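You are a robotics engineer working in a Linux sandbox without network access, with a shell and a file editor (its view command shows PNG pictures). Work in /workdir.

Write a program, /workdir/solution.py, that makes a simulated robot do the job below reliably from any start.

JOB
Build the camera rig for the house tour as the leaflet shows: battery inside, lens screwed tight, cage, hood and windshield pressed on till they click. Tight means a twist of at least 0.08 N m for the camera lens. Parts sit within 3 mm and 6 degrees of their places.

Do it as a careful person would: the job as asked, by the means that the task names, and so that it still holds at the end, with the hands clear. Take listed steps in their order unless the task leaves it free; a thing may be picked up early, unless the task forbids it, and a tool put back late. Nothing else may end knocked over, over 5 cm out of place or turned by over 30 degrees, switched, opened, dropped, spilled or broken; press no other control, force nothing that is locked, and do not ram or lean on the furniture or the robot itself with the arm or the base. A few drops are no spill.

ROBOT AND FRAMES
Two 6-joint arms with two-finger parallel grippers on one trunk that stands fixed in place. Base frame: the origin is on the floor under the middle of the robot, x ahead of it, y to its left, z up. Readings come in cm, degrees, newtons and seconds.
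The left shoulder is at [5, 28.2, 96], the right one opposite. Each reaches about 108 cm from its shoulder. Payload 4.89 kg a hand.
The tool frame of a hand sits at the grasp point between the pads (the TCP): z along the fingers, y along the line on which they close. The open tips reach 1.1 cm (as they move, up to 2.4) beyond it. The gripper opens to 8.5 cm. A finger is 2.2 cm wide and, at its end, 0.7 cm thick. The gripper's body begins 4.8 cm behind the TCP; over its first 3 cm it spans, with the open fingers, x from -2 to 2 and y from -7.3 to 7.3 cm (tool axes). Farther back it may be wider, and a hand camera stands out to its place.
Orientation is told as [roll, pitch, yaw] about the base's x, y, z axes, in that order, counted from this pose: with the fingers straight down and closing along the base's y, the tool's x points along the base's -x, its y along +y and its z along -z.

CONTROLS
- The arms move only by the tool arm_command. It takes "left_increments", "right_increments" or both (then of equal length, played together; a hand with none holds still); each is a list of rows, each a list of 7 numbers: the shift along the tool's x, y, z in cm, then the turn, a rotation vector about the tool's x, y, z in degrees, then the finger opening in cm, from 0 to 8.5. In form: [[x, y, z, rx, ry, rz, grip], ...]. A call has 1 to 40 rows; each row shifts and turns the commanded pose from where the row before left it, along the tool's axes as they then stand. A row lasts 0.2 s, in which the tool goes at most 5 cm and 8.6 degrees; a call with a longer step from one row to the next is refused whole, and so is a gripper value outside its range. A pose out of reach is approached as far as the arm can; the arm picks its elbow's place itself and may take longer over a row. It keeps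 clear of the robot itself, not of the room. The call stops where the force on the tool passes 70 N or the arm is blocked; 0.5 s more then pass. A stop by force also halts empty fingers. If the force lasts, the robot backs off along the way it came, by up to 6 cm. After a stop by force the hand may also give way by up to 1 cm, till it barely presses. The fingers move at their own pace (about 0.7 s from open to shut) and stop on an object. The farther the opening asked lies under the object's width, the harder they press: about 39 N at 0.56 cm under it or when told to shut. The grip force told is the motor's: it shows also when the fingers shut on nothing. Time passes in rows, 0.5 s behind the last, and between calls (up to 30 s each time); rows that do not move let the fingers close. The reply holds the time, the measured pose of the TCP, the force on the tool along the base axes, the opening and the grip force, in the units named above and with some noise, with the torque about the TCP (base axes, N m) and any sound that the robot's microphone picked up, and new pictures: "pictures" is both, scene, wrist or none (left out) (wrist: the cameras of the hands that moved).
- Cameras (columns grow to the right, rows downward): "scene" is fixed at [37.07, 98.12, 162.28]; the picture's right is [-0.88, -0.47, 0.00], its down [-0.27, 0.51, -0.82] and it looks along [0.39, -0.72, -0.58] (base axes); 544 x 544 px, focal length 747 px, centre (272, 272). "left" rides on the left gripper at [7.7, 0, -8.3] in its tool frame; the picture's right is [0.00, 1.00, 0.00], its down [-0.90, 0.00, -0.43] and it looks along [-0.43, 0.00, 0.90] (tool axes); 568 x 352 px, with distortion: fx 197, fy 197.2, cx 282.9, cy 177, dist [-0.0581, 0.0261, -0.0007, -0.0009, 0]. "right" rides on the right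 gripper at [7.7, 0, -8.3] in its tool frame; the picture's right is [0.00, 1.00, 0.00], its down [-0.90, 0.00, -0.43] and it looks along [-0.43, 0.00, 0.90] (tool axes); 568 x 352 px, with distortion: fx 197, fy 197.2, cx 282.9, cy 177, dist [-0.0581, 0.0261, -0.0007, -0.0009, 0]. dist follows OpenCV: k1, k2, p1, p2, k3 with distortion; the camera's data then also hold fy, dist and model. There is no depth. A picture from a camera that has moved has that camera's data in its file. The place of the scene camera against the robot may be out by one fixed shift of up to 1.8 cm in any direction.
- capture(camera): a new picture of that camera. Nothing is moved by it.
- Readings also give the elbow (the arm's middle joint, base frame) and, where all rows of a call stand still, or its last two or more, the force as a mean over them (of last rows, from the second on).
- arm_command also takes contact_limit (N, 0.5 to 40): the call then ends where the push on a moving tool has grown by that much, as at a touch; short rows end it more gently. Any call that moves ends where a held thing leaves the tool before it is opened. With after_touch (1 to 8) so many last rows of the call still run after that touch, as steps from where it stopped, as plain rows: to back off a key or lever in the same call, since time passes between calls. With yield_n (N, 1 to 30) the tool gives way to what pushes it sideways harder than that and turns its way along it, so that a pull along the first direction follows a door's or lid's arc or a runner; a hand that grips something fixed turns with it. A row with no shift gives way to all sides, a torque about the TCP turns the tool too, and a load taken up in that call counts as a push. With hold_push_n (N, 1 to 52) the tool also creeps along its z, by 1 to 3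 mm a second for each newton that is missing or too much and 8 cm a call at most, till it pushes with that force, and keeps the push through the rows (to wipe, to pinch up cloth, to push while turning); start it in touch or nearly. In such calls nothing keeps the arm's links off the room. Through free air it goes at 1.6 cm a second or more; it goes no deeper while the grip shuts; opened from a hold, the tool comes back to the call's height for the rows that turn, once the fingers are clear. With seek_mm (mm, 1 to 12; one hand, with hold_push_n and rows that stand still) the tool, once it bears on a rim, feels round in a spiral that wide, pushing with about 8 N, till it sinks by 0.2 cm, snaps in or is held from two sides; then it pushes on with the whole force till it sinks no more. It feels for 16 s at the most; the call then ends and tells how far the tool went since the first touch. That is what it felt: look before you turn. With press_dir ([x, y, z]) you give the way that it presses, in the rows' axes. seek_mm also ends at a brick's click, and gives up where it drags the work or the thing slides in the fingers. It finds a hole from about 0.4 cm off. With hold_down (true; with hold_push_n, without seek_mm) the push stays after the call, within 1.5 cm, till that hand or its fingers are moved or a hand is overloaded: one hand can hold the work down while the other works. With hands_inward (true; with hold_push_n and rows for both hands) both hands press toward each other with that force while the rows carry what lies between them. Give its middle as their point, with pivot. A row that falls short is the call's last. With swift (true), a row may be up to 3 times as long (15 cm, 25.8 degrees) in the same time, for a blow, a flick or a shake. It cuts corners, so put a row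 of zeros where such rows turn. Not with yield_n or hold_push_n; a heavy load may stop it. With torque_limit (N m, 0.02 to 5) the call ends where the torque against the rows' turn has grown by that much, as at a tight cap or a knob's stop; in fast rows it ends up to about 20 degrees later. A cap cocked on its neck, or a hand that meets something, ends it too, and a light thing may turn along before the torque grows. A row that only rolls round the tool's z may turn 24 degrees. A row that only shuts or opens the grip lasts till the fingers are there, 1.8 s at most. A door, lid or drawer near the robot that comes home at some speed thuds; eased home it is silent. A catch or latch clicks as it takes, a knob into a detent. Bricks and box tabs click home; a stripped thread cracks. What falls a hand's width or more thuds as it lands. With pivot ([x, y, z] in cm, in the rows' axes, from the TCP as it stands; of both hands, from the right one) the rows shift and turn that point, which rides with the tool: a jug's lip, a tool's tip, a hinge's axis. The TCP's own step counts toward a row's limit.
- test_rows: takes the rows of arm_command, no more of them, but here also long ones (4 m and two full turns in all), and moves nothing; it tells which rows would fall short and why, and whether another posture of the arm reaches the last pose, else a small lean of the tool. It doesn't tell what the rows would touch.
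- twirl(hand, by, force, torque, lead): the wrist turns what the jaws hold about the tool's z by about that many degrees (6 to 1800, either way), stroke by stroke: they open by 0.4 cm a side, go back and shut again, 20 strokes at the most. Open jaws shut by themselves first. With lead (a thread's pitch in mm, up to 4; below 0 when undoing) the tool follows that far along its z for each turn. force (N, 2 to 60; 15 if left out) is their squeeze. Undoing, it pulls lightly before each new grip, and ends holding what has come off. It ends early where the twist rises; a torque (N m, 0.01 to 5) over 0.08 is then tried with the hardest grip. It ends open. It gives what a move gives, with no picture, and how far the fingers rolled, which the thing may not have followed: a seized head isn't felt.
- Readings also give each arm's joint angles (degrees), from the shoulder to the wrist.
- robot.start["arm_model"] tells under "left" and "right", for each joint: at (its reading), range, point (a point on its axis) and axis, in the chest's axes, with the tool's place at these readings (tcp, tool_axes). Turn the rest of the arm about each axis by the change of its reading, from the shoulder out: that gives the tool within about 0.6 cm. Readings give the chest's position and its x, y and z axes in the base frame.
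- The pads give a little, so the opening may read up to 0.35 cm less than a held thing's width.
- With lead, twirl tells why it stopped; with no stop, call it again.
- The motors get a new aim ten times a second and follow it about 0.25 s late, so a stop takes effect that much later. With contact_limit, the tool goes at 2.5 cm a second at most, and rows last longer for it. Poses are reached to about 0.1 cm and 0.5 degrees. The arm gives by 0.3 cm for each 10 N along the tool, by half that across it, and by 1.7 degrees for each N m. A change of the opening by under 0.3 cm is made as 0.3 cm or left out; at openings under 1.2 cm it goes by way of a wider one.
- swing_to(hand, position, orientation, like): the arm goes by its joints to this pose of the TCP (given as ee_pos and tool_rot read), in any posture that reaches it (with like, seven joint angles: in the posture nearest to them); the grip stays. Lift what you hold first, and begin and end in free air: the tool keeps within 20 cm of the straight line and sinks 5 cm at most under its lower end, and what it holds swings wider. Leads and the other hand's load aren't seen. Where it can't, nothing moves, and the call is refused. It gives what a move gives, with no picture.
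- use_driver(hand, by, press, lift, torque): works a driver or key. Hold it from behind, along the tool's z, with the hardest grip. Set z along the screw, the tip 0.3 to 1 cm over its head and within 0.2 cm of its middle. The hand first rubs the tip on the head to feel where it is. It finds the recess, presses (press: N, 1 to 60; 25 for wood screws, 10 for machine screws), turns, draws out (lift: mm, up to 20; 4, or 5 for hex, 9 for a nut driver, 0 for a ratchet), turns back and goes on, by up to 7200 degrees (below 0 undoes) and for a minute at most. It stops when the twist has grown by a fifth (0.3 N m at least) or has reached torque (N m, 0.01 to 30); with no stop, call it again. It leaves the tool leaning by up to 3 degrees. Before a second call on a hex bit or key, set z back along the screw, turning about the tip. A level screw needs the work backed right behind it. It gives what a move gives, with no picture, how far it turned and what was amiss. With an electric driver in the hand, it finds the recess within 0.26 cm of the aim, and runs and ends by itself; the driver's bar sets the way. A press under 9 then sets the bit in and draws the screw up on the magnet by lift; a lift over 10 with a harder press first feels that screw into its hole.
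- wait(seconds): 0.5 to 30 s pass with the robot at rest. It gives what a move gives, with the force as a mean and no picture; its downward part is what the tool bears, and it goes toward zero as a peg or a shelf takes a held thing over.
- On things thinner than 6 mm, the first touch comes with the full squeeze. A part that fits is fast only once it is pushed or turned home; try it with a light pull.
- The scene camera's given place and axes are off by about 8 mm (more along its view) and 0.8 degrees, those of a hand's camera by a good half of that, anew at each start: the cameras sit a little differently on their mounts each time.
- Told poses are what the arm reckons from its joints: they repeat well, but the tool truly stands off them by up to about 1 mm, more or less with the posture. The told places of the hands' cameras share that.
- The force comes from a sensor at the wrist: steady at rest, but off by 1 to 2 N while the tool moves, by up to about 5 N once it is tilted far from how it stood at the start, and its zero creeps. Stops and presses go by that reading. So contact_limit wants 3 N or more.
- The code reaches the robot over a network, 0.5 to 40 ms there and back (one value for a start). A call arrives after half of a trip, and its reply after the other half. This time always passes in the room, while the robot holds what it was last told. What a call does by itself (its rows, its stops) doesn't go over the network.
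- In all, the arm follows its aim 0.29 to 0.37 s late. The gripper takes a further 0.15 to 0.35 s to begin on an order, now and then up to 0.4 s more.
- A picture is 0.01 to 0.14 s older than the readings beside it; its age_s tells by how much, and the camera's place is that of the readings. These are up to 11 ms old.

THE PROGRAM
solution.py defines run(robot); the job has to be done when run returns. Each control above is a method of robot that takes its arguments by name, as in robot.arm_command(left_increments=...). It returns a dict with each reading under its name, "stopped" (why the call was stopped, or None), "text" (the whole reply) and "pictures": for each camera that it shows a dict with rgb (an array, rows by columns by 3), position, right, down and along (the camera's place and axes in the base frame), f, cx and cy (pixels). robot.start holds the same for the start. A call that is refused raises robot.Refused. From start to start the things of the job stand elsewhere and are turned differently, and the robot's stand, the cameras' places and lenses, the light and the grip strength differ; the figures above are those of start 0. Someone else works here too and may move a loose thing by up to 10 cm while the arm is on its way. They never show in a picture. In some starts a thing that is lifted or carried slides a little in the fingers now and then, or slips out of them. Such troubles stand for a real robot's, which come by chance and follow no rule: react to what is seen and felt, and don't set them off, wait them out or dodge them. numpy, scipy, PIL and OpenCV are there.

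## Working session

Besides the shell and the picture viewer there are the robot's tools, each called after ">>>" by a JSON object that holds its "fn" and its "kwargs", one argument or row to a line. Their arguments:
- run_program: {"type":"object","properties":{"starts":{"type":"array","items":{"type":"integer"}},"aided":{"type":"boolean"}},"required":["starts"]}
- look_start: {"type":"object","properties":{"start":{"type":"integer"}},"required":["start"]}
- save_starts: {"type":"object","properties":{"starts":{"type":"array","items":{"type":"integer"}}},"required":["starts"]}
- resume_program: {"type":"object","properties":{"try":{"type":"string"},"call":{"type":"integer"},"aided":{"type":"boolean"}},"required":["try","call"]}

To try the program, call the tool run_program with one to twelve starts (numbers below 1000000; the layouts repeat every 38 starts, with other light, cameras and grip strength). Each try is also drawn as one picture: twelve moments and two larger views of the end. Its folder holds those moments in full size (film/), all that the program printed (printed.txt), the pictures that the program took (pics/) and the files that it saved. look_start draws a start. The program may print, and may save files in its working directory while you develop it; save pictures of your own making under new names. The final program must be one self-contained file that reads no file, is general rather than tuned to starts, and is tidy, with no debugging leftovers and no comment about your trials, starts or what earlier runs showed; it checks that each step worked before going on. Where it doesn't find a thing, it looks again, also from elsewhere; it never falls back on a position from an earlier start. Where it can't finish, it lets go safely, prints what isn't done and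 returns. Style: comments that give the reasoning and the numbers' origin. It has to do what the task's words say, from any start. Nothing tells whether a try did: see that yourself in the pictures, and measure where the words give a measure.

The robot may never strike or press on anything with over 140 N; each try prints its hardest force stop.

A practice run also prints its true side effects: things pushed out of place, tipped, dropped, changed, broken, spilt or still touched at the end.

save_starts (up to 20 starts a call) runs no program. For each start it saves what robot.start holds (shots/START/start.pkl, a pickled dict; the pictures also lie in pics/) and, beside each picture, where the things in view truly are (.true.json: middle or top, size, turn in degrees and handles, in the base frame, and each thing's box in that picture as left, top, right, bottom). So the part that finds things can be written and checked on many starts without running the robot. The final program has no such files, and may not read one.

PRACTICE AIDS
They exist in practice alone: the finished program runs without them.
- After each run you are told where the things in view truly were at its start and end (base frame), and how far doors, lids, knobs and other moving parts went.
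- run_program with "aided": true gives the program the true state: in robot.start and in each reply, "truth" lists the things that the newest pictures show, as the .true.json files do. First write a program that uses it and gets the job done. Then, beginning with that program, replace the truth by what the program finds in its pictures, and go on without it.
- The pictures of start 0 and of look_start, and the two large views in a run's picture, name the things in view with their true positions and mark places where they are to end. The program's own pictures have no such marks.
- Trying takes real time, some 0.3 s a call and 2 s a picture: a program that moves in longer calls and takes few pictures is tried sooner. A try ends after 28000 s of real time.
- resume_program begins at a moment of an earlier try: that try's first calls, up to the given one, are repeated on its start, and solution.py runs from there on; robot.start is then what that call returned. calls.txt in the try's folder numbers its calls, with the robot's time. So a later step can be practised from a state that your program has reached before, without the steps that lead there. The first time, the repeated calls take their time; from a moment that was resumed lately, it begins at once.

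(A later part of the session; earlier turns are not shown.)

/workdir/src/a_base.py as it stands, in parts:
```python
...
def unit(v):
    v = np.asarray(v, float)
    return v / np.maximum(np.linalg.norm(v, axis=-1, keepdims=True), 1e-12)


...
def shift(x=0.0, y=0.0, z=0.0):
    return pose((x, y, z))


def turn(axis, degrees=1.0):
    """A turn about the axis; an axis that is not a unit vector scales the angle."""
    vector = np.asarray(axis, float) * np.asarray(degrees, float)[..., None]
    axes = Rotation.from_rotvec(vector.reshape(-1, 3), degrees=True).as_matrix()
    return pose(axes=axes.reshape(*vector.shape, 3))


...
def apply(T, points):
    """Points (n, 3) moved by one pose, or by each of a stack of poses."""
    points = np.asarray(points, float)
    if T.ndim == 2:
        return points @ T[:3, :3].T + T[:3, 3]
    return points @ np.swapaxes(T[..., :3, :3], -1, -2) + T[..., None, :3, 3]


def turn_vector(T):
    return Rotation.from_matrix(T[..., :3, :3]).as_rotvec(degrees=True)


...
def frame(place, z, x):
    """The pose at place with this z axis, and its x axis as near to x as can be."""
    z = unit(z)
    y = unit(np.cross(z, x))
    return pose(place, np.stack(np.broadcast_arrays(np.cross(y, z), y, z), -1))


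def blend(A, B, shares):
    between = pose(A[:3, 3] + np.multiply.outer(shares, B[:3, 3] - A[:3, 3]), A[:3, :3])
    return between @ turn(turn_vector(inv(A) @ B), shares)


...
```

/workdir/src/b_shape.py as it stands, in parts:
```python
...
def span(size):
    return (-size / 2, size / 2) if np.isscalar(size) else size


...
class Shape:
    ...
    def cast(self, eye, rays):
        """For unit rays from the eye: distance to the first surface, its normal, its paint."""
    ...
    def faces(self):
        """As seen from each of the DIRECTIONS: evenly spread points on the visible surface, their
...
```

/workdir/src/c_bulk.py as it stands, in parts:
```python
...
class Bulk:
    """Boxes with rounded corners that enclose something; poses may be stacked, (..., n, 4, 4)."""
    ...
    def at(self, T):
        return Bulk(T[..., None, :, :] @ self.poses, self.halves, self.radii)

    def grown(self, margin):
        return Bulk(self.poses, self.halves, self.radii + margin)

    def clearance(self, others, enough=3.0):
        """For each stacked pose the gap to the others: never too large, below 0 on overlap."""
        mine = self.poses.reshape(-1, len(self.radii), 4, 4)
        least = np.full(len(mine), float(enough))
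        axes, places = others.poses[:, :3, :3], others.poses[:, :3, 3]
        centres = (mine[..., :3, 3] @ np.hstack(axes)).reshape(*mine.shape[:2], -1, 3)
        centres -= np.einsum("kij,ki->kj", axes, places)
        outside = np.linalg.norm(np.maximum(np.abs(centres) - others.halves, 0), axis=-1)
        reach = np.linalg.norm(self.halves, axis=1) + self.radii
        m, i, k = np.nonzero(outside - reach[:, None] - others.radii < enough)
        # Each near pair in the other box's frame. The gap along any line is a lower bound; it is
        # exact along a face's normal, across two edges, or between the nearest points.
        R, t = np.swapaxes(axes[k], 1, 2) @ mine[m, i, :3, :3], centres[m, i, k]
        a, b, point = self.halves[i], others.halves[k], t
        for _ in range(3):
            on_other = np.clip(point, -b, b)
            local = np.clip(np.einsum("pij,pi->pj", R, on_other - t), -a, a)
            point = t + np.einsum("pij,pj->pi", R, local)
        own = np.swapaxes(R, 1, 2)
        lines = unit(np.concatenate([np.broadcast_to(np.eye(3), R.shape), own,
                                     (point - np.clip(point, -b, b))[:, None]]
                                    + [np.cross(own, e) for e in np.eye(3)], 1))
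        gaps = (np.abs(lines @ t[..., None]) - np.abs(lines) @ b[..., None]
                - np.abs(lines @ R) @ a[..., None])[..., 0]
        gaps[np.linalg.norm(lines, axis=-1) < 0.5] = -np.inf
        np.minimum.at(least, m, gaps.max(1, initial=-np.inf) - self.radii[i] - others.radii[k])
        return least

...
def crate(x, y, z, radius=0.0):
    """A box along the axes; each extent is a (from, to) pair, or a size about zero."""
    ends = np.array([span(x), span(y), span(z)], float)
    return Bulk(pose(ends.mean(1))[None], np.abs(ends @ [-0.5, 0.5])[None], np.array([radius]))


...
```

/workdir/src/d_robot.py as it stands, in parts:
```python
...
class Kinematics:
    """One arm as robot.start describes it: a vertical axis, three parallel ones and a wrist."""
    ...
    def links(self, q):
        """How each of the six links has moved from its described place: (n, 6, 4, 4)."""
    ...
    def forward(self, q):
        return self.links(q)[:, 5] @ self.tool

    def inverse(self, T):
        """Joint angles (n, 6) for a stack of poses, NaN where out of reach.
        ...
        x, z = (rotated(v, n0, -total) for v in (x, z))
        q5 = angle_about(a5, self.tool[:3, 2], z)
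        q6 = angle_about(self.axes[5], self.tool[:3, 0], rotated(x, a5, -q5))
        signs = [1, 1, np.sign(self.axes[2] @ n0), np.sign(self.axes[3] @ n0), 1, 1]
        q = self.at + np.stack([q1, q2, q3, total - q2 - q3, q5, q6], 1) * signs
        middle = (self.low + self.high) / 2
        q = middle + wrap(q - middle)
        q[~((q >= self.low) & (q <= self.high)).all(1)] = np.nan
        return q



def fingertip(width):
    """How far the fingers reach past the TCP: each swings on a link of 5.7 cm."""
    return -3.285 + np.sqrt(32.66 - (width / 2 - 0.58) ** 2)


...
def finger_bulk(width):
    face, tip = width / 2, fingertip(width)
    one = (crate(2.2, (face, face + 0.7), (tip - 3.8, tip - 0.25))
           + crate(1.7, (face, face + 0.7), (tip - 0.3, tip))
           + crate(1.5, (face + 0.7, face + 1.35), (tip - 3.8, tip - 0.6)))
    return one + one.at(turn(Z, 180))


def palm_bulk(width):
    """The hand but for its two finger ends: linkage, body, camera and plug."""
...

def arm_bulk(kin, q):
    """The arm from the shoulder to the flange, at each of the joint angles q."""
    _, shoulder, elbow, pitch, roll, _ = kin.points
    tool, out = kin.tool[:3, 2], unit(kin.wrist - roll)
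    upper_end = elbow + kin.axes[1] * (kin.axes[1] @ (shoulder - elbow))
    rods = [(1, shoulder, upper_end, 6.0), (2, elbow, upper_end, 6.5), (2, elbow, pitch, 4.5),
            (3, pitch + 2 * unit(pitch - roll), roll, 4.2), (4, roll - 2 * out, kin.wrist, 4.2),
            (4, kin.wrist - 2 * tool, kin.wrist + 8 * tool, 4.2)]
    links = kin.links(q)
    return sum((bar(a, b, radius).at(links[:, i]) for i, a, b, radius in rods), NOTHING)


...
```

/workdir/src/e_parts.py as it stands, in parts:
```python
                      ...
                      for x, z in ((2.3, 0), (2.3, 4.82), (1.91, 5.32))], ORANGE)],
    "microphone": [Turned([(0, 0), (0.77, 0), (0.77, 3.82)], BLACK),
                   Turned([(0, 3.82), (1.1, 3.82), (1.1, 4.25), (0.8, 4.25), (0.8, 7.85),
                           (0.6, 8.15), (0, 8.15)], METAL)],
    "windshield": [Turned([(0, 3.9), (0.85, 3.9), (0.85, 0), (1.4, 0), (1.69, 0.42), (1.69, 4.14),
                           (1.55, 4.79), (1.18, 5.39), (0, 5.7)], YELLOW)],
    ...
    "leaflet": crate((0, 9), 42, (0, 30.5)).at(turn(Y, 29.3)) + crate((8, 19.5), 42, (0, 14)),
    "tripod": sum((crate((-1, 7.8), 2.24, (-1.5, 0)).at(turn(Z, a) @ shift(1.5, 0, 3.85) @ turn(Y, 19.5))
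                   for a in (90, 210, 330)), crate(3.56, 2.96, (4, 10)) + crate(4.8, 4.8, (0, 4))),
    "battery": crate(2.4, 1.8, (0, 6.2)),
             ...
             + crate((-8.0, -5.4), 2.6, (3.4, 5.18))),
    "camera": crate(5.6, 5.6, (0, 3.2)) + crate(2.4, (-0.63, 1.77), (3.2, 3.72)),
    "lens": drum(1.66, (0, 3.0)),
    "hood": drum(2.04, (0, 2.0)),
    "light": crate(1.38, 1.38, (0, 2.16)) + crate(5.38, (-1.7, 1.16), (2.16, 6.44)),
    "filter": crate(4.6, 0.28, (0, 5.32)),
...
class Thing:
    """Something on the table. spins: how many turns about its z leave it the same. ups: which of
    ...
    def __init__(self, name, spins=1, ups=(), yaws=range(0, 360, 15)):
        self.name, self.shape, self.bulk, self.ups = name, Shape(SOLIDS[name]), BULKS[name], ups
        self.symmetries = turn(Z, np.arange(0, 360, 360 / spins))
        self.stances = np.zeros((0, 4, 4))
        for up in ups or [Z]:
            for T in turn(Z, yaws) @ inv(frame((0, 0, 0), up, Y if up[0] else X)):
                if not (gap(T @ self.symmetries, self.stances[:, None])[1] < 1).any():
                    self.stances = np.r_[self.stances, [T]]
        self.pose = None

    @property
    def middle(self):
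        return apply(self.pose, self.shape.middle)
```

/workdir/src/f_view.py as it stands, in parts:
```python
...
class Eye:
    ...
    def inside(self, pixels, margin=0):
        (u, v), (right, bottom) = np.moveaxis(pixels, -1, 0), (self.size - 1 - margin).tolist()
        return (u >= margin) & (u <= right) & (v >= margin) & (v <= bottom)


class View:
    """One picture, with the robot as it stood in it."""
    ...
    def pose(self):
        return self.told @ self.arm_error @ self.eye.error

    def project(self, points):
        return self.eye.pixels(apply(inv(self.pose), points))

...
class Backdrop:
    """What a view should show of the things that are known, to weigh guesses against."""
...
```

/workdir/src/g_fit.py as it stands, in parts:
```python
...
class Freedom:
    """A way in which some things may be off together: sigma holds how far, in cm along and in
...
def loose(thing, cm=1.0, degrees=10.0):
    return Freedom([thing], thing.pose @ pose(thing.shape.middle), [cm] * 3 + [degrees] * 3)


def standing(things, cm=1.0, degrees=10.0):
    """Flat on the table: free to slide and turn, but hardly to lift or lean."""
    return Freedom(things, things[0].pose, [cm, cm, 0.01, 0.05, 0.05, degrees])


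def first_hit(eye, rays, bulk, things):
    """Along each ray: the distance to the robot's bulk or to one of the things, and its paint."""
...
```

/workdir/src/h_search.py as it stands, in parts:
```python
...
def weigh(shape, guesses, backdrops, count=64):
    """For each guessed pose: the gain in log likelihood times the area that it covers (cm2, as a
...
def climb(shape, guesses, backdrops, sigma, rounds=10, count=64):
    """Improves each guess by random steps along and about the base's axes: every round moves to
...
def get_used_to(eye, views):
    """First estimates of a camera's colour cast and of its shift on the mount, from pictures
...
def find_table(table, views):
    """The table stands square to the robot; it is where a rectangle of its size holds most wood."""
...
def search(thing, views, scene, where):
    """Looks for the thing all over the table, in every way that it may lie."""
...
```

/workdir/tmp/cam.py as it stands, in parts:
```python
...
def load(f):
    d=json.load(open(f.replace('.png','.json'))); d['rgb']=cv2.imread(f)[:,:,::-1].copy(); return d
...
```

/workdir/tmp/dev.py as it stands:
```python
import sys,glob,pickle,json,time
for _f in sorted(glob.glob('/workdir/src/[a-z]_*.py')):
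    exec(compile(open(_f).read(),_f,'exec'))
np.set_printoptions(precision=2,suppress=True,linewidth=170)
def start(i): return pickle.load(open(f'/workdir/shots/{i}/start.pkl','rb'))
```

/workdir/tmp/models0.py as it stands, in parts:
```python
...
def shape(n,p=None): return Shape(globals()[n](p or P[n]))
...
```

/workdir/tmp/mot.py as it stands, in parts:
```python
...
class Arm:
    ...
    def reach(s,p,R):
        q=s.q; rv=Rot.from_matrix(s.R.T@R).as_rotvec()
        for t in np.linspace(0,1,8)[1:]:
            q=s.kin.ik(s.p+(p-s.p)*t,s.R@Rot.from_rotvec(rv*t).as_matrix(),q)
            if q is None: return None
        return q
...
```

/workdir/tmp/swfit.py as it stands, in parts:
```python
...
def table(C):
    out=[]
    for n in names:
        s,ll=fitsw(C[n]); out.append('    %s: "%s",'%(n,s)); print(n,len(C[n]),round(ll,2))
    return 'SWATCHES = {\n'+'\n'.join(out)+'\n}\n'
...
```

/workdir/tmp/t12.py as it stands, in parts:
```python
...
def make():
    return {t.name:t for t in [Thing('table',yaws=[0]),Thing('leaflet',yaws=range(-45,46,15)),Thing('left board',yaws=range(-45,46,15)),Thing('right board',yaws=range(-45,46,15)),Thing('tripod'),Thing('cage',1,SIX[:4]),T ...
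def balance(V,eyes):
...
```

```bash
cd /workdir; python - <<'E'
p='src/c_bulk.py'; s=open(p).read()
s=s.replace('''    def clearance(self, others, enough=3.0):''','''    def reach(self, direction):
        """How far it extends in a unit direction."""
        extents = (np.abs(direction @ self.poses[..., :3, :3]) * self.halves).sum(-1)
        return (self.poses[..., :3, 3] @ direction + extents + self.radii).max(-1)

    def clearance(self, others, enough=2.0):''')
s=s.replace('''        mine = self.poses.reshape(-1, len(self.radii), 4, 4)
        least = np.full(len(mine), float(enough))
        axes, places = others.poses[:, :3, :3], others.poses[:, :3, 3]
        centres = (mine[..., :3, 3] @ np.hstack(axes)).reshape(*mine.shape[:2], -1, 3)
''','''        mine, theirs = self.poses.reshape(-1, len(self.radii), 4, 4), others.poses.reshape(-1, 4, 4)
        least = np.full(len(mine), float(enough))
        axes, places = theirs[:, :3, :3], theirs[:, :3, 3]
        centres = (mine[..., :3, 3] @ np.hstack(axes)).reshape(*mine.shape[:2], len(axes), 3)
''')
open(p,'w').write(s)

p='src/e_parts.py'; s=open(p).read()
s=s.replace('''    "tripod": sum((crate((-1, 7.8), 2.24, (-1.5, 0)).at(turn(Z, a) @ shift(1.5, 0, 3.85) @ turn(Y, 19.5))
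                   for a in (90, 210, 330)), crate(3.56, 2.96, (4, 10)) + crate(4.8, 4.8, (0, 4))),''',
'''    "tripod": sum((crate(8.6, 2.24, 1.2).at(turn(Z, a) @ shift(5.0, 0, 2.0) @ turn(Y, 19.5))
                   for a in (90, 210, 330)), crate(3.56, 2.96, (4, 10)) + crate(4.8, 4.8, (0, 4))),''')
s=s.replace('''    "camera": crate(5.6, 5.6, (0, 3.2)) + crate(2.4, (-0.63, 1.77), (3.2, 3.72)),''',
'''    "camera": (crate(5.6, 5.54, (0, 3.2)) + crate(2.4, (-0.63, 1.77), (3.2, 3.72))
               + crate((0.8, 2.6), (2.7, 2.9), (0.7, 2.5))),     # no finger may near the button''')
s=s.replace('''    "light": crate(1.38, 1.38, (0, 2.16)) + crate(5.38, (-1.7, 1.16), (2.16, 6.44)),''',
'''    "light": sum((crate(x, (-1.7, -1.0), z) for x, z in (
        (5.38, (2.16, 2.89)), ((2.04, 2.69), (2.16, 6.44)), ((-2.69, -2.04), (2.16, 6.44)))),
        crate(1.38, 1.38, (0, 2.16)) + crate(5.38, (-1.0, 1.16), (2.16, 6.44))),''')
s=s.replace('''        self.pose = None

    @property
    def middle''','''        self.pose = None
        self.views = []         # the pictures that show it where it is now

    @property
    def middle''')
open(p,'w').write(s)
E
cat > src/i_grasp.py <<'E'


# ----------------------------------------------------------------------------------------------
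# The parts: where each belongs and how it can be gripped
# ----------------------------------------------------------------------------------------------

class Grip:
    """Poses of the TCP in a part's frame that close on the same two faces, with their costs."""

    def __init__(self, width, poses, costs):
        self.width, self.poses, self.costs = width, poses, costs
        self.opening = min(width + 1.4, 8.5)
        self.bulk = finger_bulk(width + 0.1) + hand_bulk(self.opening)


def find_grasps(part, across, *extents):
    """The Grip on two faces of a box in the part's frame; across numbers the closing axis.

    For each direction of approach, in steps of 15 degrees, it keeps the fingertip positions with
    the best hold: of all, and of those that stay over the table or over the host's rim."""
    ends, closing = np.array([span(extent) for extent in extents], float), np.eye(3)[across]
    grip = Grip(np.ptp(ends[across]), None, None)
    ends[across] = ends[across].mean()
    cells = [np.linspace(a, b, int((b - a) / 0.2) + 1) for a, b in ends]
    face = np.array(list(itertools.product(*cells)))
    # A round part touches along a line, which holds about as well as a strip of 1.5 cm.
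    cell_area = np.prod(np.sort([np.ptp(c) / len(c) or 1.5 for c in np.delete(ends, across, 0)]))
    cell_area *= 2 ** np.count_nonzero(np.ptp(ends, axis=1)) / len(face)
    floors = [(up, (part.shape.hull @ up).min() + margin) for up in part.ups or [Z]
              for margin in (0.25, 0.9)]
    floors += [(part.way, (part.shape.hull @ part.way).min() + part.rim + 0.2)]
    first = frame(ends.mean(1), np.roll(closing, 1), np.roll(closing, 1) @ turn(closing, -90)[:3, :3])
    poses, costs = [], []
    for F in (first @ turn(Y, a) @ turn(Z, b) for a in range(0, 360, 15) for b in (0, 180)):
        x, _, z = apply(inv(F), face).T
        tips = np.array(list(itertools.product(np.arange(-8, 9) * 0.35, [0],
                                               z.min() + np.arange(0.6, 5, 0.1))))
        aside, behind = 1.1 - np.abs(x - tips[:, :1]), tips[:, 2:] - z
        touch = np.clip(np.minimum(aside, np.minimum(behind, 3.76 - behind)) / 0.5, 0, 1)
        area = touch.sum(1) * cell_area
        tips, touch, area = tips[area > 0.4], touch[area > 0.4], area[area > 0.4]
        # Weight and push twist the part in the jaws unless they pass through the touched patch.
        arm = touch @ face / touch.sum(1, keepdims=True) - part.shape.middle
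        cost = (1.5 / area + 0.05 * np.linalg.norm(arm, axis=1)
                + 0.4 * np.linalg.norm(np.cross(arm, part.way), axis=1))
        tried = F @ pose(tips - fingertip(grip.width) * Z)
        hands = grip.bulk.at(tried)
        cost[hands.clearance(part.bulk, 0.1) < 0.04] = np.inf
        above = [np.isfinite(cost)] + [-hands.reach(-up) >= floor for up, floor in floors]
        best = {np.where(a & b, cost, np.inf).argmin()
                for a, b in itertools.combinations_with_replacement(above, 2)
                if (a & b & above[0]).any()}
        poses += [tried[k] for k in sorted(best)]
        costs += [cost[k] for k in sorted(best)]
    grip.poses, grip.costs = np.array(poses), np.array(costs)
    return grip


class Part(Thing):
    """seat: its pose on its host. It comes off along way, in its own frame, and is clear of the
    host after rim cm. faces: for find_grasps. push: the force that makes it click, if it does."""

    def __init__(self, name, host, seat, rim, faces, spins=1, ups=(), way=Z, push=0, squeeze=0.0):
        super().__init__(name, spins, ups)
        self.host, self.seat, self.rim, self.way = host, seat, rim, way
        self.faces, self.push, self.squeeze = faces, push, squeeze
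        self.on = self.fast = False

    @functools.cached_property
    def grips(self):
        return [find_grasps(self, *faces) for faces in self.faces]

    @property
    def home(self):
        """Of the equal ways to sit on the host, the one that is nearest to its present pose."""
        homes = self.host.pose @ self.seat @ self.symmetries
        return homes[gap(homes, self.pose)[1].argmin()]


def make_parts():
    """The parts in the leaflet's order. Seats and rims were felt out with the robot's hand."""
    any_side, round_part = [Z, -Z, Y, -Y, X, -X], {"spins": 24, "ups": [Z, Y, -Z]}
    column, cell = (3.56, 2.96, (5.5, 10)), (2.4, 1.8, (0, 6.2))
    tripod = Part("tripod", None, None, 0, [(0, *column), (1, *column)])
    battery = Part("battery", tripod, shift(z=5.2), 4.8, [(0, *cell), (1, *cell)], 2, [Z, Y, X])
    cage = Part("cage", tripod, shift(z=8.8), 1.2,
                [(1, 4.58, 3.98, (0, 4.57)), (0, 6.48, 3.98, (3.4, 4.57)),
                 (0, 4.58, 3.98, (0, 2.85))], ups=any_side[:4], push=30)
    body = (5.6, 5.54, (0, 3.19))
    camera = Part("camera", cage, shift(0, 1.6, 6.2) @ turn(X, 90), 1.17, [(0, *body), (1, *body)],
                  ups=any_side, way=Y)
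    lens = Part("lens", camera, shift(0, 0.57, 3.2), 0.55, [(0, 3.32, 0, (0.5, 2.28))], **round_part)
    hood = Part("hood", lens, shift(z=2.38), 0.65, [(0, 4.08, 0, (0.72, 2.0))], push=20,
                **round_part)
    light = Part("light", cage, shift(6.9, 0, 3.4), 1.57,
                 [(1, 4.0, (-1.0, 1.16), (2.9, 6.44)), (0, 5.38, (-1.7, 1.16), (2.16, 6.44))],
                 ups=any_side)
    gel = Part("filter", light, shift(0, -1.21, 2.55), 3.89, [(1, 4.0, 0.28, (0, 5.32))], 2, [Z, Y, X])
    microphone = Part("microphone", cage, shift(-6.7, 0, 3.4), 1.78,
                      [(0, 1.6, 0, (4.3, 7.85)), (0, 1.6, 0, (0, 3.8))], **round_part)
    windshield = Part("windshield", microphone, shift(z=4.25), 3.9, [(0, 3.38, 0, (0.42, 4.14))],
                      push=10, squeeze=2.4, **round_part)       # foam: 4 N at this opening
    return [tripod, battery, cage, camera, lens, hood, light, gel, microphone, windshield]
E
python - <<'E'
p='/workdir/src/i_grasp.py'; s=open(p).read()
s=s.replace('''    cell_area = np.prod(np.sort([np.ptp(c) / len(c) or 1.5 for c in np.delete(ends, across, 0)]))
    cell_area *= 2 ** np.count_nonzero(np.ptp(ends, axis=1)) / len(face)
''','''    cell_area = np.prod([b - a or 1.5 for a, b in np.delete(ends, across, 0)]) / len(face)
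''')
s=s.replace("first = frame(ends.mean(1), np.roll(closing, 1), np.roll(closing, 1) @ turn(closing, -90)[:3, :3])","first = frame(ends.mean(1), np.roll(closing, 1), np.roll(closing, 2))")
open(p,'w').write(s)
p='/workdir/src/d_robot.py'; s=open(p).read()
s=s.replace('''def arm_bulk(kin, q):''','''def hand_bulk(width):
    """Only the fingers' shape is known closely enough to do without a margin."""
    return finger_bulk(width) + palm_bulk(width).grown(0.3)


def arm_bulk(kin, q):''')
s=s.replace("        return q\n\n\n\ndef fingertip","        return q\n\n\ndef fingertip")
open(p,'w').write(s)
E
cd tmp; cat o13.txt; cat > t24.py <<'E'
from dev import *
for p in make_parts():
    t=time.time(); g=p.grips; print(p.name,'%.1fs'%(time.time()-t),[(len(x.poses),x.costs.min().round(2),np.abs(x.poses[0,:3,1]).round(1).tolist()) for x in g])
E
python t24.py
```

```text
0 37s 
1 37s 
2 36s 
3 41s windshield g1.5 s0.78 d0.7 tilt 1/0 dy5
4 40s camera g2.7 s0.77 d1.0 tilt 8/9 dy-10
5 36s 
6 35s 
7 36s 
8 36s 
9 39s 
10 35s 
11 39s 
12 39s 
13 34s 
14 37s 
15 39s 
16 38s 
17 37s 
18 38s 
19 37s 
20 40s 
21 36s camera g1.1 s0.84 ; microphone g1.4 s0.46 d40.0 tilt 92/0 dy-7
22 35s 
23 41s 
tripod 2.7s [(48, np.float64(0.93), [1.0, 0.0, 0.0]), (50, np.float64(1.21), [0.0, 1.0, 0.0])]
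battery 1.6s [(117, np.float64(0.31), [1.0, 0.0, 0.0]), (120, np.float64(0.3), [0.0, 1.0, 0.0])]
cage 5.2s [(92, np.float64(0.29), [0.0, 1.0, 0.0]), (60, np.float64(0.78), [1.0, 0.0, 0.0]), (104, np.float64(0.39), [1.0, 0.0, 0.0])]
camera 2.5s [(216, np.float64(0.32), [1.0, 0.0, 0.0]), (150, np.float64(0.48), [0.0, 1.0, 0.0])]
lens 0.9s [(160, np.float64(0.57), [1.0, 0.0, 0.0])]
hood 0.7s [(118, np.float64(0.8), [1.0, 0.0, 0.0])]
light 3.4s [(32, np.float64(0.52), [0.0, 1.0, 0.0]), (212, np.float64(0.33), [1.0, 0.0, 0.0])]
filter 1.0s [(108, np.float64(0.29), [0.0, 1.0, 0.0])]
microphone 1.4s [(74, np.float64(0.43), [1.0, 0.0, 0.0]), (71, np.float64(0.43), [1.0, 0.0, 0.0])]
windshield 1.2s [(100, np.float64(0.33), [1.0, 0.0, 0.0])]
```

```bash
cd /workdir; sed -i 's/ - part.shape.middle$/ - part.shape.middle * Z/' src/i_grasp.py; grep -n "middle \* Z" src/i_grasp.py
cat > src/j_hand.py <<'E'


# ----------------------------------------------------------------------------------------------
# One arm with its gripper and camera
# ----------------------------------------------------------------------------------------------

class Trouble(Exception):
    """Something did not go as it should, so the table has to be looked at anew."""


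class Hand:
    def __init__(self, robot, side):
        self.robot, self.side = robot, side
        self.kin, self.eye = Kinematics(robot.start, side), Eye(robot.start["pictures"][side])
        self.mirror = np.array([1, 1 if side == "left" else -1, 1])
        self.load = self.grasp = None       # the held part, and the TCP's pose in its frame
        self.snaps = 0
        self.read(robot.start)
        self.opening = min(self.width, 8.5)

    def read(self, reply):
        """Takes in a reply, and returns why the call was stopped."""
        side = self.side
        axes = Rotation.from_euler("xyz", reply[side + "_tool_rot"], degrees=True).as_matrix()
        self.T = pose(reply[side + "_ee_pos"], axes @ FINGERS_DOWN)
        self.q = np.array(reply[side + "_joint angles"])[JOINTS]
        self.width = min(reply[side + "_width"], 8.5)
        self.force = np.array(reply[side + "_contact_force"])
        self.text = reply["text"]
        self.snaps += any("heard" in line and ("snap" in line or "click" in line)
                          for line in self.text.splitlines())
        if self.load:
            self.load.pose = self.T @ inv(self.grasp)
            if "left the tool" in (reply["stopped"] or ""):
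                self.lose()
        return reply["stopped"]

    def take(self, part):
        self.load, self.grasp = part, inv(part.pose) @ self.T
        part.views, part.on = [], False

    def lose(self):
        part, self.load = self.load, None
        raise Trouble(f"the {part.name} has slipped out of the {self.side} hand")

    # What the arm can do

    def bulk(self):
        return arm_bulk(self.kin, self.q).grown(0.7) + hand_bulk(self.width).at(self.T)

    def strain(self, q):
        """A cost that grows toward a stretched elbow, a folded wrist or a joint's end."""
        slack = np.min([q[:, 2] - 10, 75 - np.abs(q[:, 4] - 90),
                        np.minimum(q - self.kin.low, self.kin.high - q).min(1) - 4], 0)
        with np.errstate(invalid="ignore"):
            return np.where(slack > 0, np.exp(-slack / 8), np.inf)

    def room(self, poses, hand, obstacles):
        """For each pose of the TCP, which carries the bulk hand: the gap to the obstacles and to
        the arm's own forearm; minus infinity where it is out of reach."""
        q = self.kin.inverse(poses)
        gaps = np.full(len(q), -np.inf)
        able = np.flatnonzero(np.isfinite(self.strain(q)))
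        forearm = bar(self.kin.points[2], self.kin.points[3], 4.5)
        for k in np.array_split(able, len(able) // 500 + 1) if len(able) else ():
            whole = arm_bulk(self.kin, q[k]).grown(0.7) + hand.at(poses[k])
            folded = hand.at(inv(self.kin.links(q[k])[:, 2]) @ poses[k])
            gaps[k] = np.minimum(whole.clearance(obstacles), folded.clearance(forearm))
        return gaps

    def legs(self, stops, cm, degrees):
        """Poses through the stops in steps of at most this size. The TCP goes straight, while the
        hand turns as it would if the joints turned evenly. None if a stop is out of reach."""
        q, poses = self.kin.inverse(stops), []
        if np.isnan(q).any():
            return None
        for A, B, qa, qb in zip(stops, stops[1:], q, q[1:]):
            coarse = self.kin.forward(np.linspace(qa, qb, 21))
            turned = 20 * gap(coarse[:-1], coarse[1:])[1].max()
            count = int(max(gap(A, B)[0] / cm, turned / degrees)) + 1
            leg = self.kin.forward(np.linspace(qa, qb, count + 1))
            leg[:, :3, 3] = np.linspace(A[:3, 3], B[:3, 3], count + 1)
            poses += [*leg[1:-1], B, B]     # a row of rest keeps the corner from being cut
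        return np.array(poses)

    def route(self, goal, obstacles):
        """Stops on a way to the goal that keeps 1.5 cm clear, or as much as its ends allow.
        Low ways are tried first, so that a load would not fall far."""
        hand = hand_bulk(self.width)
        if self.load:
            hand += self.load.bulk.at(inv(self.grasp))
        ends = np.array([self.T, goal])
        spare = self.room(ends, hand, obstacles)
        random = np.random.default_rng(0)
        for attempt in range(300 if spare[1] > 0 else 0):
            top = ends[:, 2, 3].max() + 4 * (attempt - 1)
            offsets = np.outer(top - ends[:, 2, 3], Z)
            if attempt > 6:
                offsets = random.normal((-3, 0, 7), 3 + attempt / 25, (2, 3))
            stops = np.array([self.T, *pose(offsets) @ ends, goal]) if attempt else ends
            poses = self.legs(stops, 1.0, 3.0)
            if poses is not None:
                need = np.minimum((spare - 0.1 + 0.2 * gap(poses[:, None], ends)[0]).min(1), 1.5)
                if (self.room(poses, hand, obstacles) >= np.maximum(need, -3)).all():
                    return stops
        raise Trouble(f"the {self.side} arm finds no free way")

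    # Moves

    def rows(self, steps, **options):
        rows = np.c_[steps[:, :3, 3], turn_vector(steps), np.full(len(steps), self.opening)]
        increments = {self.side + "_increments": rows.tolist()}
        return self.read(self.robot.arm_command(**increments, **options))

    def follow(self, poses, **options):
        """Moves through the poses, a row for each; returns why it stopped, or None."""
        for first in range(0, len(poses), 40):
            chain = np.concatenate([[self.T], poses[first:first + 40]])
            distance, angle = gap(*chain[:2])
            if distance > 4.9 or angle > 8.4:       # the arm has lagged behind its last call
                return self.line(chain[1]) or self.follow(poses[first + 1:], **options)
            stopped = self.rows(inv(chain[:-1]) @ chain[1:], **options)
            if stopped:
                return stopped
        return None

    def line(self, goal, step=2.0, **options):
        distance, angle = gap(self.T, goal)
        count = int(max(distance / step, angle / 6)) + 1
        return self.follow(blend(self.T, goal, np.arange(1, count + 1) / count), **options)

    def settle(self, goal):
        """Goes straight to a near goal, as closely as the arm's steps of 1 mm and 0.5 degrees let it."""
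        for _ in range(3):
            if self.line(goal):
                raise Trouble(f"the {self.side} arm was stopped")
            distance, angle = gap(self.T, goal)
            if distance < 0.09 and angle < 0.6:
                break

    def travel(self, goal, obstacles):
        if self.follow(self.legs(self.route(goal, obstacles), 3.5, 7.0)):
            raise Trouble(f"the {self.side} arm was stopped on its way")
        self.settle(goal)

    def jaws(self, opening):
        if opening != self.opening:
            self.opening = opening
            self.rows(np.eye(4)[None])

    def picture(self):
        return self.robot.capture(camera=self.side)["pictures"][self.side]
E
cat > src/k_bench.py <<'E'


# ----------------------------------------------------------------------------------------------
# The bench: what is known about the table, and how it is kept up to date by looking
# ----------------------------------------------------------------------------------------------

# The left hand's survey (the right one's is mirrored): the camera's place, the spot that it
# looks at, and the way of the picture's long side. Every spot in reach is seen from three sides.
SURVEY = [((58, 44, 102), (80, 38, 75), Y), ((58, 12, 102), (80, 20, 75), Y),
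          ((70, 20, 104), (79, 0, 75), X), ((80, 6, 102), (83, 24, 75), X),
          ((76, 28, 102), (92, 28, 75), Y), ((88, 32, 104), (83, 30, 75), X),
          ((80, 58, 102), (82, 38, 75), X)]
PARKED = (52, 52, 104)
# Before anything is seen: the table with parts of up to 11 cm, and where the leaflet may stand.
UNSEEN = crate((58, 150), 200, (0, 85)) + crate((96, 150), 200, (0, 33)).at(
    shift(96, 0, TABLE_TOP) @ turn(Y, 29) @ shift(-96, 0, 0))
TRUNK = crate((-20, 14), 36, (0, 110))


def aims(place, target, rolls=np.arange(0, 360, 15)):
    """Poses of the TCP that put the camera at a place, with the target clear above the fingers."""
    facing = frame(place, np.subtract(target, place), Y)[..., None, :, :]
    return facing @ turn(Z, rolls) @ turn(X, -12) @ inv(CAMERA_MOUNT)


def label_vote(battery, views):
    """Above 0 if the battery's pale print lies 3.4 to 4.8 cm up its broad faces, as it does when
    the battery is the right way round."""
    x, z = np.meshgrid(np.linspace(-0.7, 0.7, 8), np.linspace(0.8, 5.4, 24))
    printed = np.where((z > 3.3) & (z < 4.9), 1.0, 0) - ((z > 2.5) & (z < 3.3) | (z > 4.9))
    pattern = (printed - printed[::-1])[:, 0]
    pattern -= np.polyval(np.polyfit(z[:, 0], pattern, 1), z[:, 0])     # blind to shading
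    vote = 0
    for view, side in itertools.product(views, (1, -1)):
        points = apply(battery.pose, np.dstack([x, 0 * x + side * 0.9, z]))
        eye, pixels = view.pose[:3, 3], view.project(points).astype(np.float32)
        facing = side * unit(eye - battery.middle) @ battery.pose[:3, 1]
        hidden = np.isfinite(view.robot_bulk.cast(eye, unit(points - eye).reshape(-1, 3)))
        if facing > 0.3 and view.eye.inside(pixels).all() and not hidden.any():
            red = cv2.remap(view.image, pixels, None, cv2.INTER_LINEAR)[..., 0]
            vote += facing * np.log(red + 0.05).mean(1) @ pattern
    return vote


class Bench:
    def __init__(self, robot):
        self.hands = [Hand(robot, "left"), Hand(robot, "right")]
        squarely = range(-45, 46, 15)
        self.table, self.leaflet = Thing("table", yaws=[0]), Thing("leaflet", yaws=squarely)
        self.boards = [Thing("left board", yaws=squarely), Thing("right board", yaws=squarely)]
        self.parts = make_parts()
        self.tripod, self.battery, self.cage, self.camera, self.lens, self.hood = self.parts[:6]
        self.surveys = 0

    @property
    def scene(self):
        things = [self.table, self.leaflet, *self.boards, *self.parts]
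        return [thing for thing in things if thing.pose is not None]

    @property
    def rig(self):
        return [self.tripod] + [part for part in self.parts[1:] if part.on]

    @property
    def loads(self):
        return [hand.load for hand in self.hands]

    def other(self, hand):
        return self.hands[hand is self.hands[0]]

    def clutter(self, *without):
        """The bulk of all but the arms. Loose parts are the least certain, and the easiest upset."""
        total = TRUNK if self.table.pose is not None else TRUNK + UNSEEN
        for thing in self.scene:
            if thing not in without:
                known = thing in (self.table, *self.boards, *self.rig)
                total += thing.bulk.grown(0 if known else 0.3).at(thing.pose)
        return total

    def travel(self, hand, goal):
        hand.travel(goal, self.clutter(hand.load) + self.other(hand).bulk())

    def park(self, hand):
        """Out of the other arm's way. A load is kept low and over the table."""
        goal = pose(PARKED * hand.mirror, FINGERS_DOWN)
        if hand.load:
            places = np.array([(x, y, z) for z in (88, 94, 100) for y in (50, 40) for x in (72, 64)])
            goals = pose(places * hand.mirror, np.array([hand.T[:3, :3], FINGERS_DOWN])[:, None])
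            goals = goals.reshape(-1, 4, 4)
            bulk = hand_bulk(hand.width) + hand.load.bulk.at(inv(hand.grasp))
            goal = goals[hand.room(goals, bulk, self.clutter(hand.load)).argmax()]
        if gap(hand.T, goal)[0] > 1:
            self.travel(hand, goal)

    # Looking

    def look(self, hand):
        pads = hand.T @ turn(Z, [0, 180]) @ shift(0, hand.width / 2, fingertip(hand.width))
        bulk = sum(((finger_bulk(h.width) + palm_bulk(h.width)).at(h.T) for h in self.hands), NOTHING)
        other = self.other(hand)
        return View(hand.picture(), hand.eye, bulk + arm_bulk(other.kin, other.q), pads)

    def look_round(self, hand, stations):
        """A view from each station, or from higher up where there is no room for the hand."""
        views = []
        self.park(self.other(hand))
        hand.jaws(8.5)
        for place, target, wide in stations:
            poses = aims(place + np.outer([0, 4, 8, 12], Z), target).reshape(-1, 4, 4)
            obstacles = self.clutter() + self.other(hand).bulk()
            cost = (np.abs(hand.kin.inverse(poses) - hand.q).max(1) / 300
                    - np.abs(poses[:, :3, 1] @ wide) + np.repeat([0, 0.4, 0.8, 1.2], 24))
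            free = np.flatnonzero(hand.room(poses, hand_bulk(8.5), obstacles) > 1)
            if len(free):
                self.travel(hand, poses[free[cost[free].argmin()]])
                views.append(self.look(hand))
        return views

    def survey(self):
        """Views of the whole table from the empty hands, from other places each time."""
        offset = np.random.default_rng(self.surveys).normal(0, 3 * (self.surveys > 0), (7, 3))
        self.surveys += 1
        views = []
        for hand in self.hands:
            if not hand.load:
                views += self.look_round(hand, [
                    (place * hand.mirror + aside * [1, 1, 0], target * hand.mirror, wide)
                    for (place, target, wide), aside in zip(SURVEY, offset)])
        return views

    def ground(self, thing):
        """The cells of the FIELD on which the thing may be found."""
        points = np.dstack([FIELD, np.full(FIELD.shape[:2], TABLE_TOP)])
        where = (np.abs(FIELD - self.table.middle[:2]) < self.table.shape.high[:2] - 1).all(-1)
        if thing in self.boards:
            where &= (FIELD[..., 1] > self.table.middle[1]) == (thing is self.boards[0])
        if thing is not self.leaflet:       # neither under the leaflet nor behind it
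            x, y, _ = np.moveaxis(apply(inv(self.leaflet.pose), points), -1, 0)
            where &= (x < 0) | (np.abs(y) > 22)
        return where

    def find(self, thing, views):
        """Searches the views. A find has edges where the model has them: a share of 0.7 or more
        is usual, while shadows and print that are taken for a part stay under 0.5."""
        where, finds = self.ground(thing), []
        for _ in range(3):
            gain, support = search(thing, views, self.scene, where)
            finds.append((support * (gain > 0.5), thing.pose))
            if finds[-1][0] > 0.6:
                break
            where = where & (np.linalg.norm(FIELD - thing.middle[:2], axis=-1) > 7)
        support, thing.pose = max(finds, key=lambda find: find[0])
        thing.views = [view for view in views if view.eye.inside(view.project(thing.middle))]
        if thing is self.battery and label_vote(thing, thing.views) < 0:
            thing.pose = thing.pose @ shift(z=6.2) @ turn(Y, 180)
        return support

    def first_survey(self):
        """Finds the large things, fits the cameras' true seats to them, then finds the parts."""
        views = self.survey()
        for hand in self.hands:
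            get_used_to(hand.eye, [view for view in views if view.eye is hand.eye])
        find_table(self.table, views)
        for thing in (self.leaflet, *self.boards, self.tripod):
            self.find(thing, views)
        support = fit(views, [standing([thing]) for thing in self.scene], self.scene,
                      (5, 4, 3, 2, 1.5, 1, 1, 0.8, 0.8), calibrate=True)
        if min(support.values()) < 0.5:
            for thing in self.scene:
                thing.pose = None
            raise Trouble("the table, its boards and the tripod are not seen clearly")
        self.find_parts(self.parts[1:], views)

    def find_parts(self, parts, views):
        """Large ones first, since each find helps to explain the pictures for the next."""
        for part in parts:
            part.pose = None
        for part in sorted(parts, key=lambda part: -part.shape.faces[2].mean()):
            if self.find(part, views) < 0.5:
                part.pose = None

    def evidence(self, thing, views):
        """The mean gain of the thing's colours in the views, and how many views' worth is seen."""
        backdrops = [Backdrop(view, [t for t in self.scene if t is not thing]) for view in views]
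        _, gain, seen = weigh(thing.shape, thing.pose[None], backdrops, 200)
        return gain[0], seen[0]

    def check_for_moves(self, view):
        """A loose part in plain view must be where it was."""
        for part in self.parts:
            if part.pose is not None and not part.on and part not in self.loads:
                if np.linalg.norm(part.middle - view.pose[:3, 3]) < 35:
                    gain, seen = self.evidence(part, [view])
                    if gain < 0 and seen > 0.7:
                        raise Trouble(f"the {part.name} is no longer where it was")

    def confirm(self, part, view):
        """Refines a lying part's pose with a close view, which has the last word on its place."""
        self.check_for_moves(view)
        part.views.append(view)
        if len(part.views) > 1:
            fit(part.views, [loose(part) if part.ups else standing([part])], self.scene)
        sliding = Freedom([part], pose(part.middle), [1, 1, 0.002, 0.02, 0.02, 5])
        if fit([view], [sliding], self.scene, (5, 4, 3, 2, 1.5, 1, 0.8), 0.001)[part] < 0.4:
            raise Trouble(f"the {part.name} is not as it was")

    def straighten_rig(self):
        """Sets each mounted part exactly on its seat."""
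        for part in self.rig[1:]:
            part.pose = part.home

    def measure_load(self, hand, views, freedoms=()):
        """Fits the held part, which may have slid between the pads, with the other freedoms."""
        part = hand.load
        if len(views) > 1:
            freedom = functools.partial(loose, part)
        else:       # one view cannot tell depth, but the pads keep the part in their plane
            freedom = functools.partial(Freedom, [part], hand.T, [1, 0.002, 1, 0.02, 10, 0.02])
        before = part.pose
        support = fit(views, [freedom(), *freedoms], self.scene)
        backdrops = [Backdrop(view, [t for t in self.scene if t is not part]) for view in views]
        slid = climb(part.shape, before[None], backdrops, np.array([0.6, 0.6, 0.6, 8, 8, 8]))[0]
        distance, angle = gap(slid @ part.symmetries, part.pose)
        if distance.min() > 0.3 or angle.min() > 10 or support[part] < 0.6:
            fitted, part.pose = part.pose, slid
            again = fit(views, [freedom()], self.scene)[part]
            scores = weigh(part.shape, np.array([fitted, part.pose]), backdrops, 400)[0]
            if again * scores[1] > support[part] * scores[0]:
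                support[part] = again
            else:
                part.pose = fitted
        hand.grasp = inv(part.pose) @ hand.T
        return support

    def rig_freedoms(self, host):
        """The rig slides easily, and the host may sit a little loosely on it."""
        self.straighten_rig()
        play = Freedom([host], pose(host.middle), [0.1, 0.1, 0.1, 0.1, 0.1, 2])
        return [standing(self.rig), play]

    def viewpoint(self, hand, part, target):
        """A pose from which the free hand sees the held part meet its seat: near, unhidden, from a
        little above, and across the line of sight of the hand that holds it."""
        worker = self.other(hand)
        at_rim = target @ pose(part.rim * part.way)
        spot = apply(at_rim, part.shape.middle - part.way * np.ptp(part.shape.hull @ part.way) / 2)
        path = target @ pose(np.outer([0, part.rim + 4], part.way)) @ worker.grasp
        path = np.concatenate([path, path[:1] @ shift(z=-BACK)])
        sweep = hand_bulk(worker.width + 1.4).at(path) + arm_bulk(worker.kin, worker.kin.inverse(path))
        sweep = sum((Bulk(poses, sweep.halves, sweep.radii) for poses in sweep.poses), NOTHING)
        ways = DIRECTIONS[(DIRECTIONS[:, 2] > 0.15) & (DIRECTIONS[:, 2] < 0.75)]
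        places = np.vstack([spot + distance * ways for distance in (14, 19)])
        points = apply(at_rim, part.shape.points[::len(part.shape.points) // 40])
        hiders = [thing for thing in self.rig if thing is not part.host]
        own_line = unit(spot - (at_rim @ worker.grasp @ CAMERA_MOUNT)[:3, 3])
        merit = []
        for place in places:
            depth, _ = first_hit(place, unit(points - place),
                                 hand_bulk(worker.width).at(at_rim @ worker.grasp), hiders)
            shown = np.mean(depth > np.linalg.norm(points - place, axis=1))
            across = np.linalg.norm(np.cross(unit(spot - place), own_line))
            merit.append(shown * across * np.linalg.norm(spot - place) ** -0.5)
        poses = aims(places, spot, np.arange(0, 360, 30))
        merit = np.array(merit)[:, None] * (1 - 0.15 * np.abs(poses[..., 2, 1]))
        poses, merit = poses.reshape(-1, 4, 4), merit.ravel()
        merit /= 1 + hand.strain(hand.kin.inverse(poses))
        merit[hand.room(poses, hand_bulk(hand.width), self.clutter() + sweep) < 1.9] = 0
        if merit.max() == 0:
            raise Trouble(f"there is no place from which to watch the {part.name}")
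        return poses[merit.argmax()]
E
```

```text
42:        arm = touch @ face / touch.sum(1, keepdims=True) - part.shape.middle * Z
```

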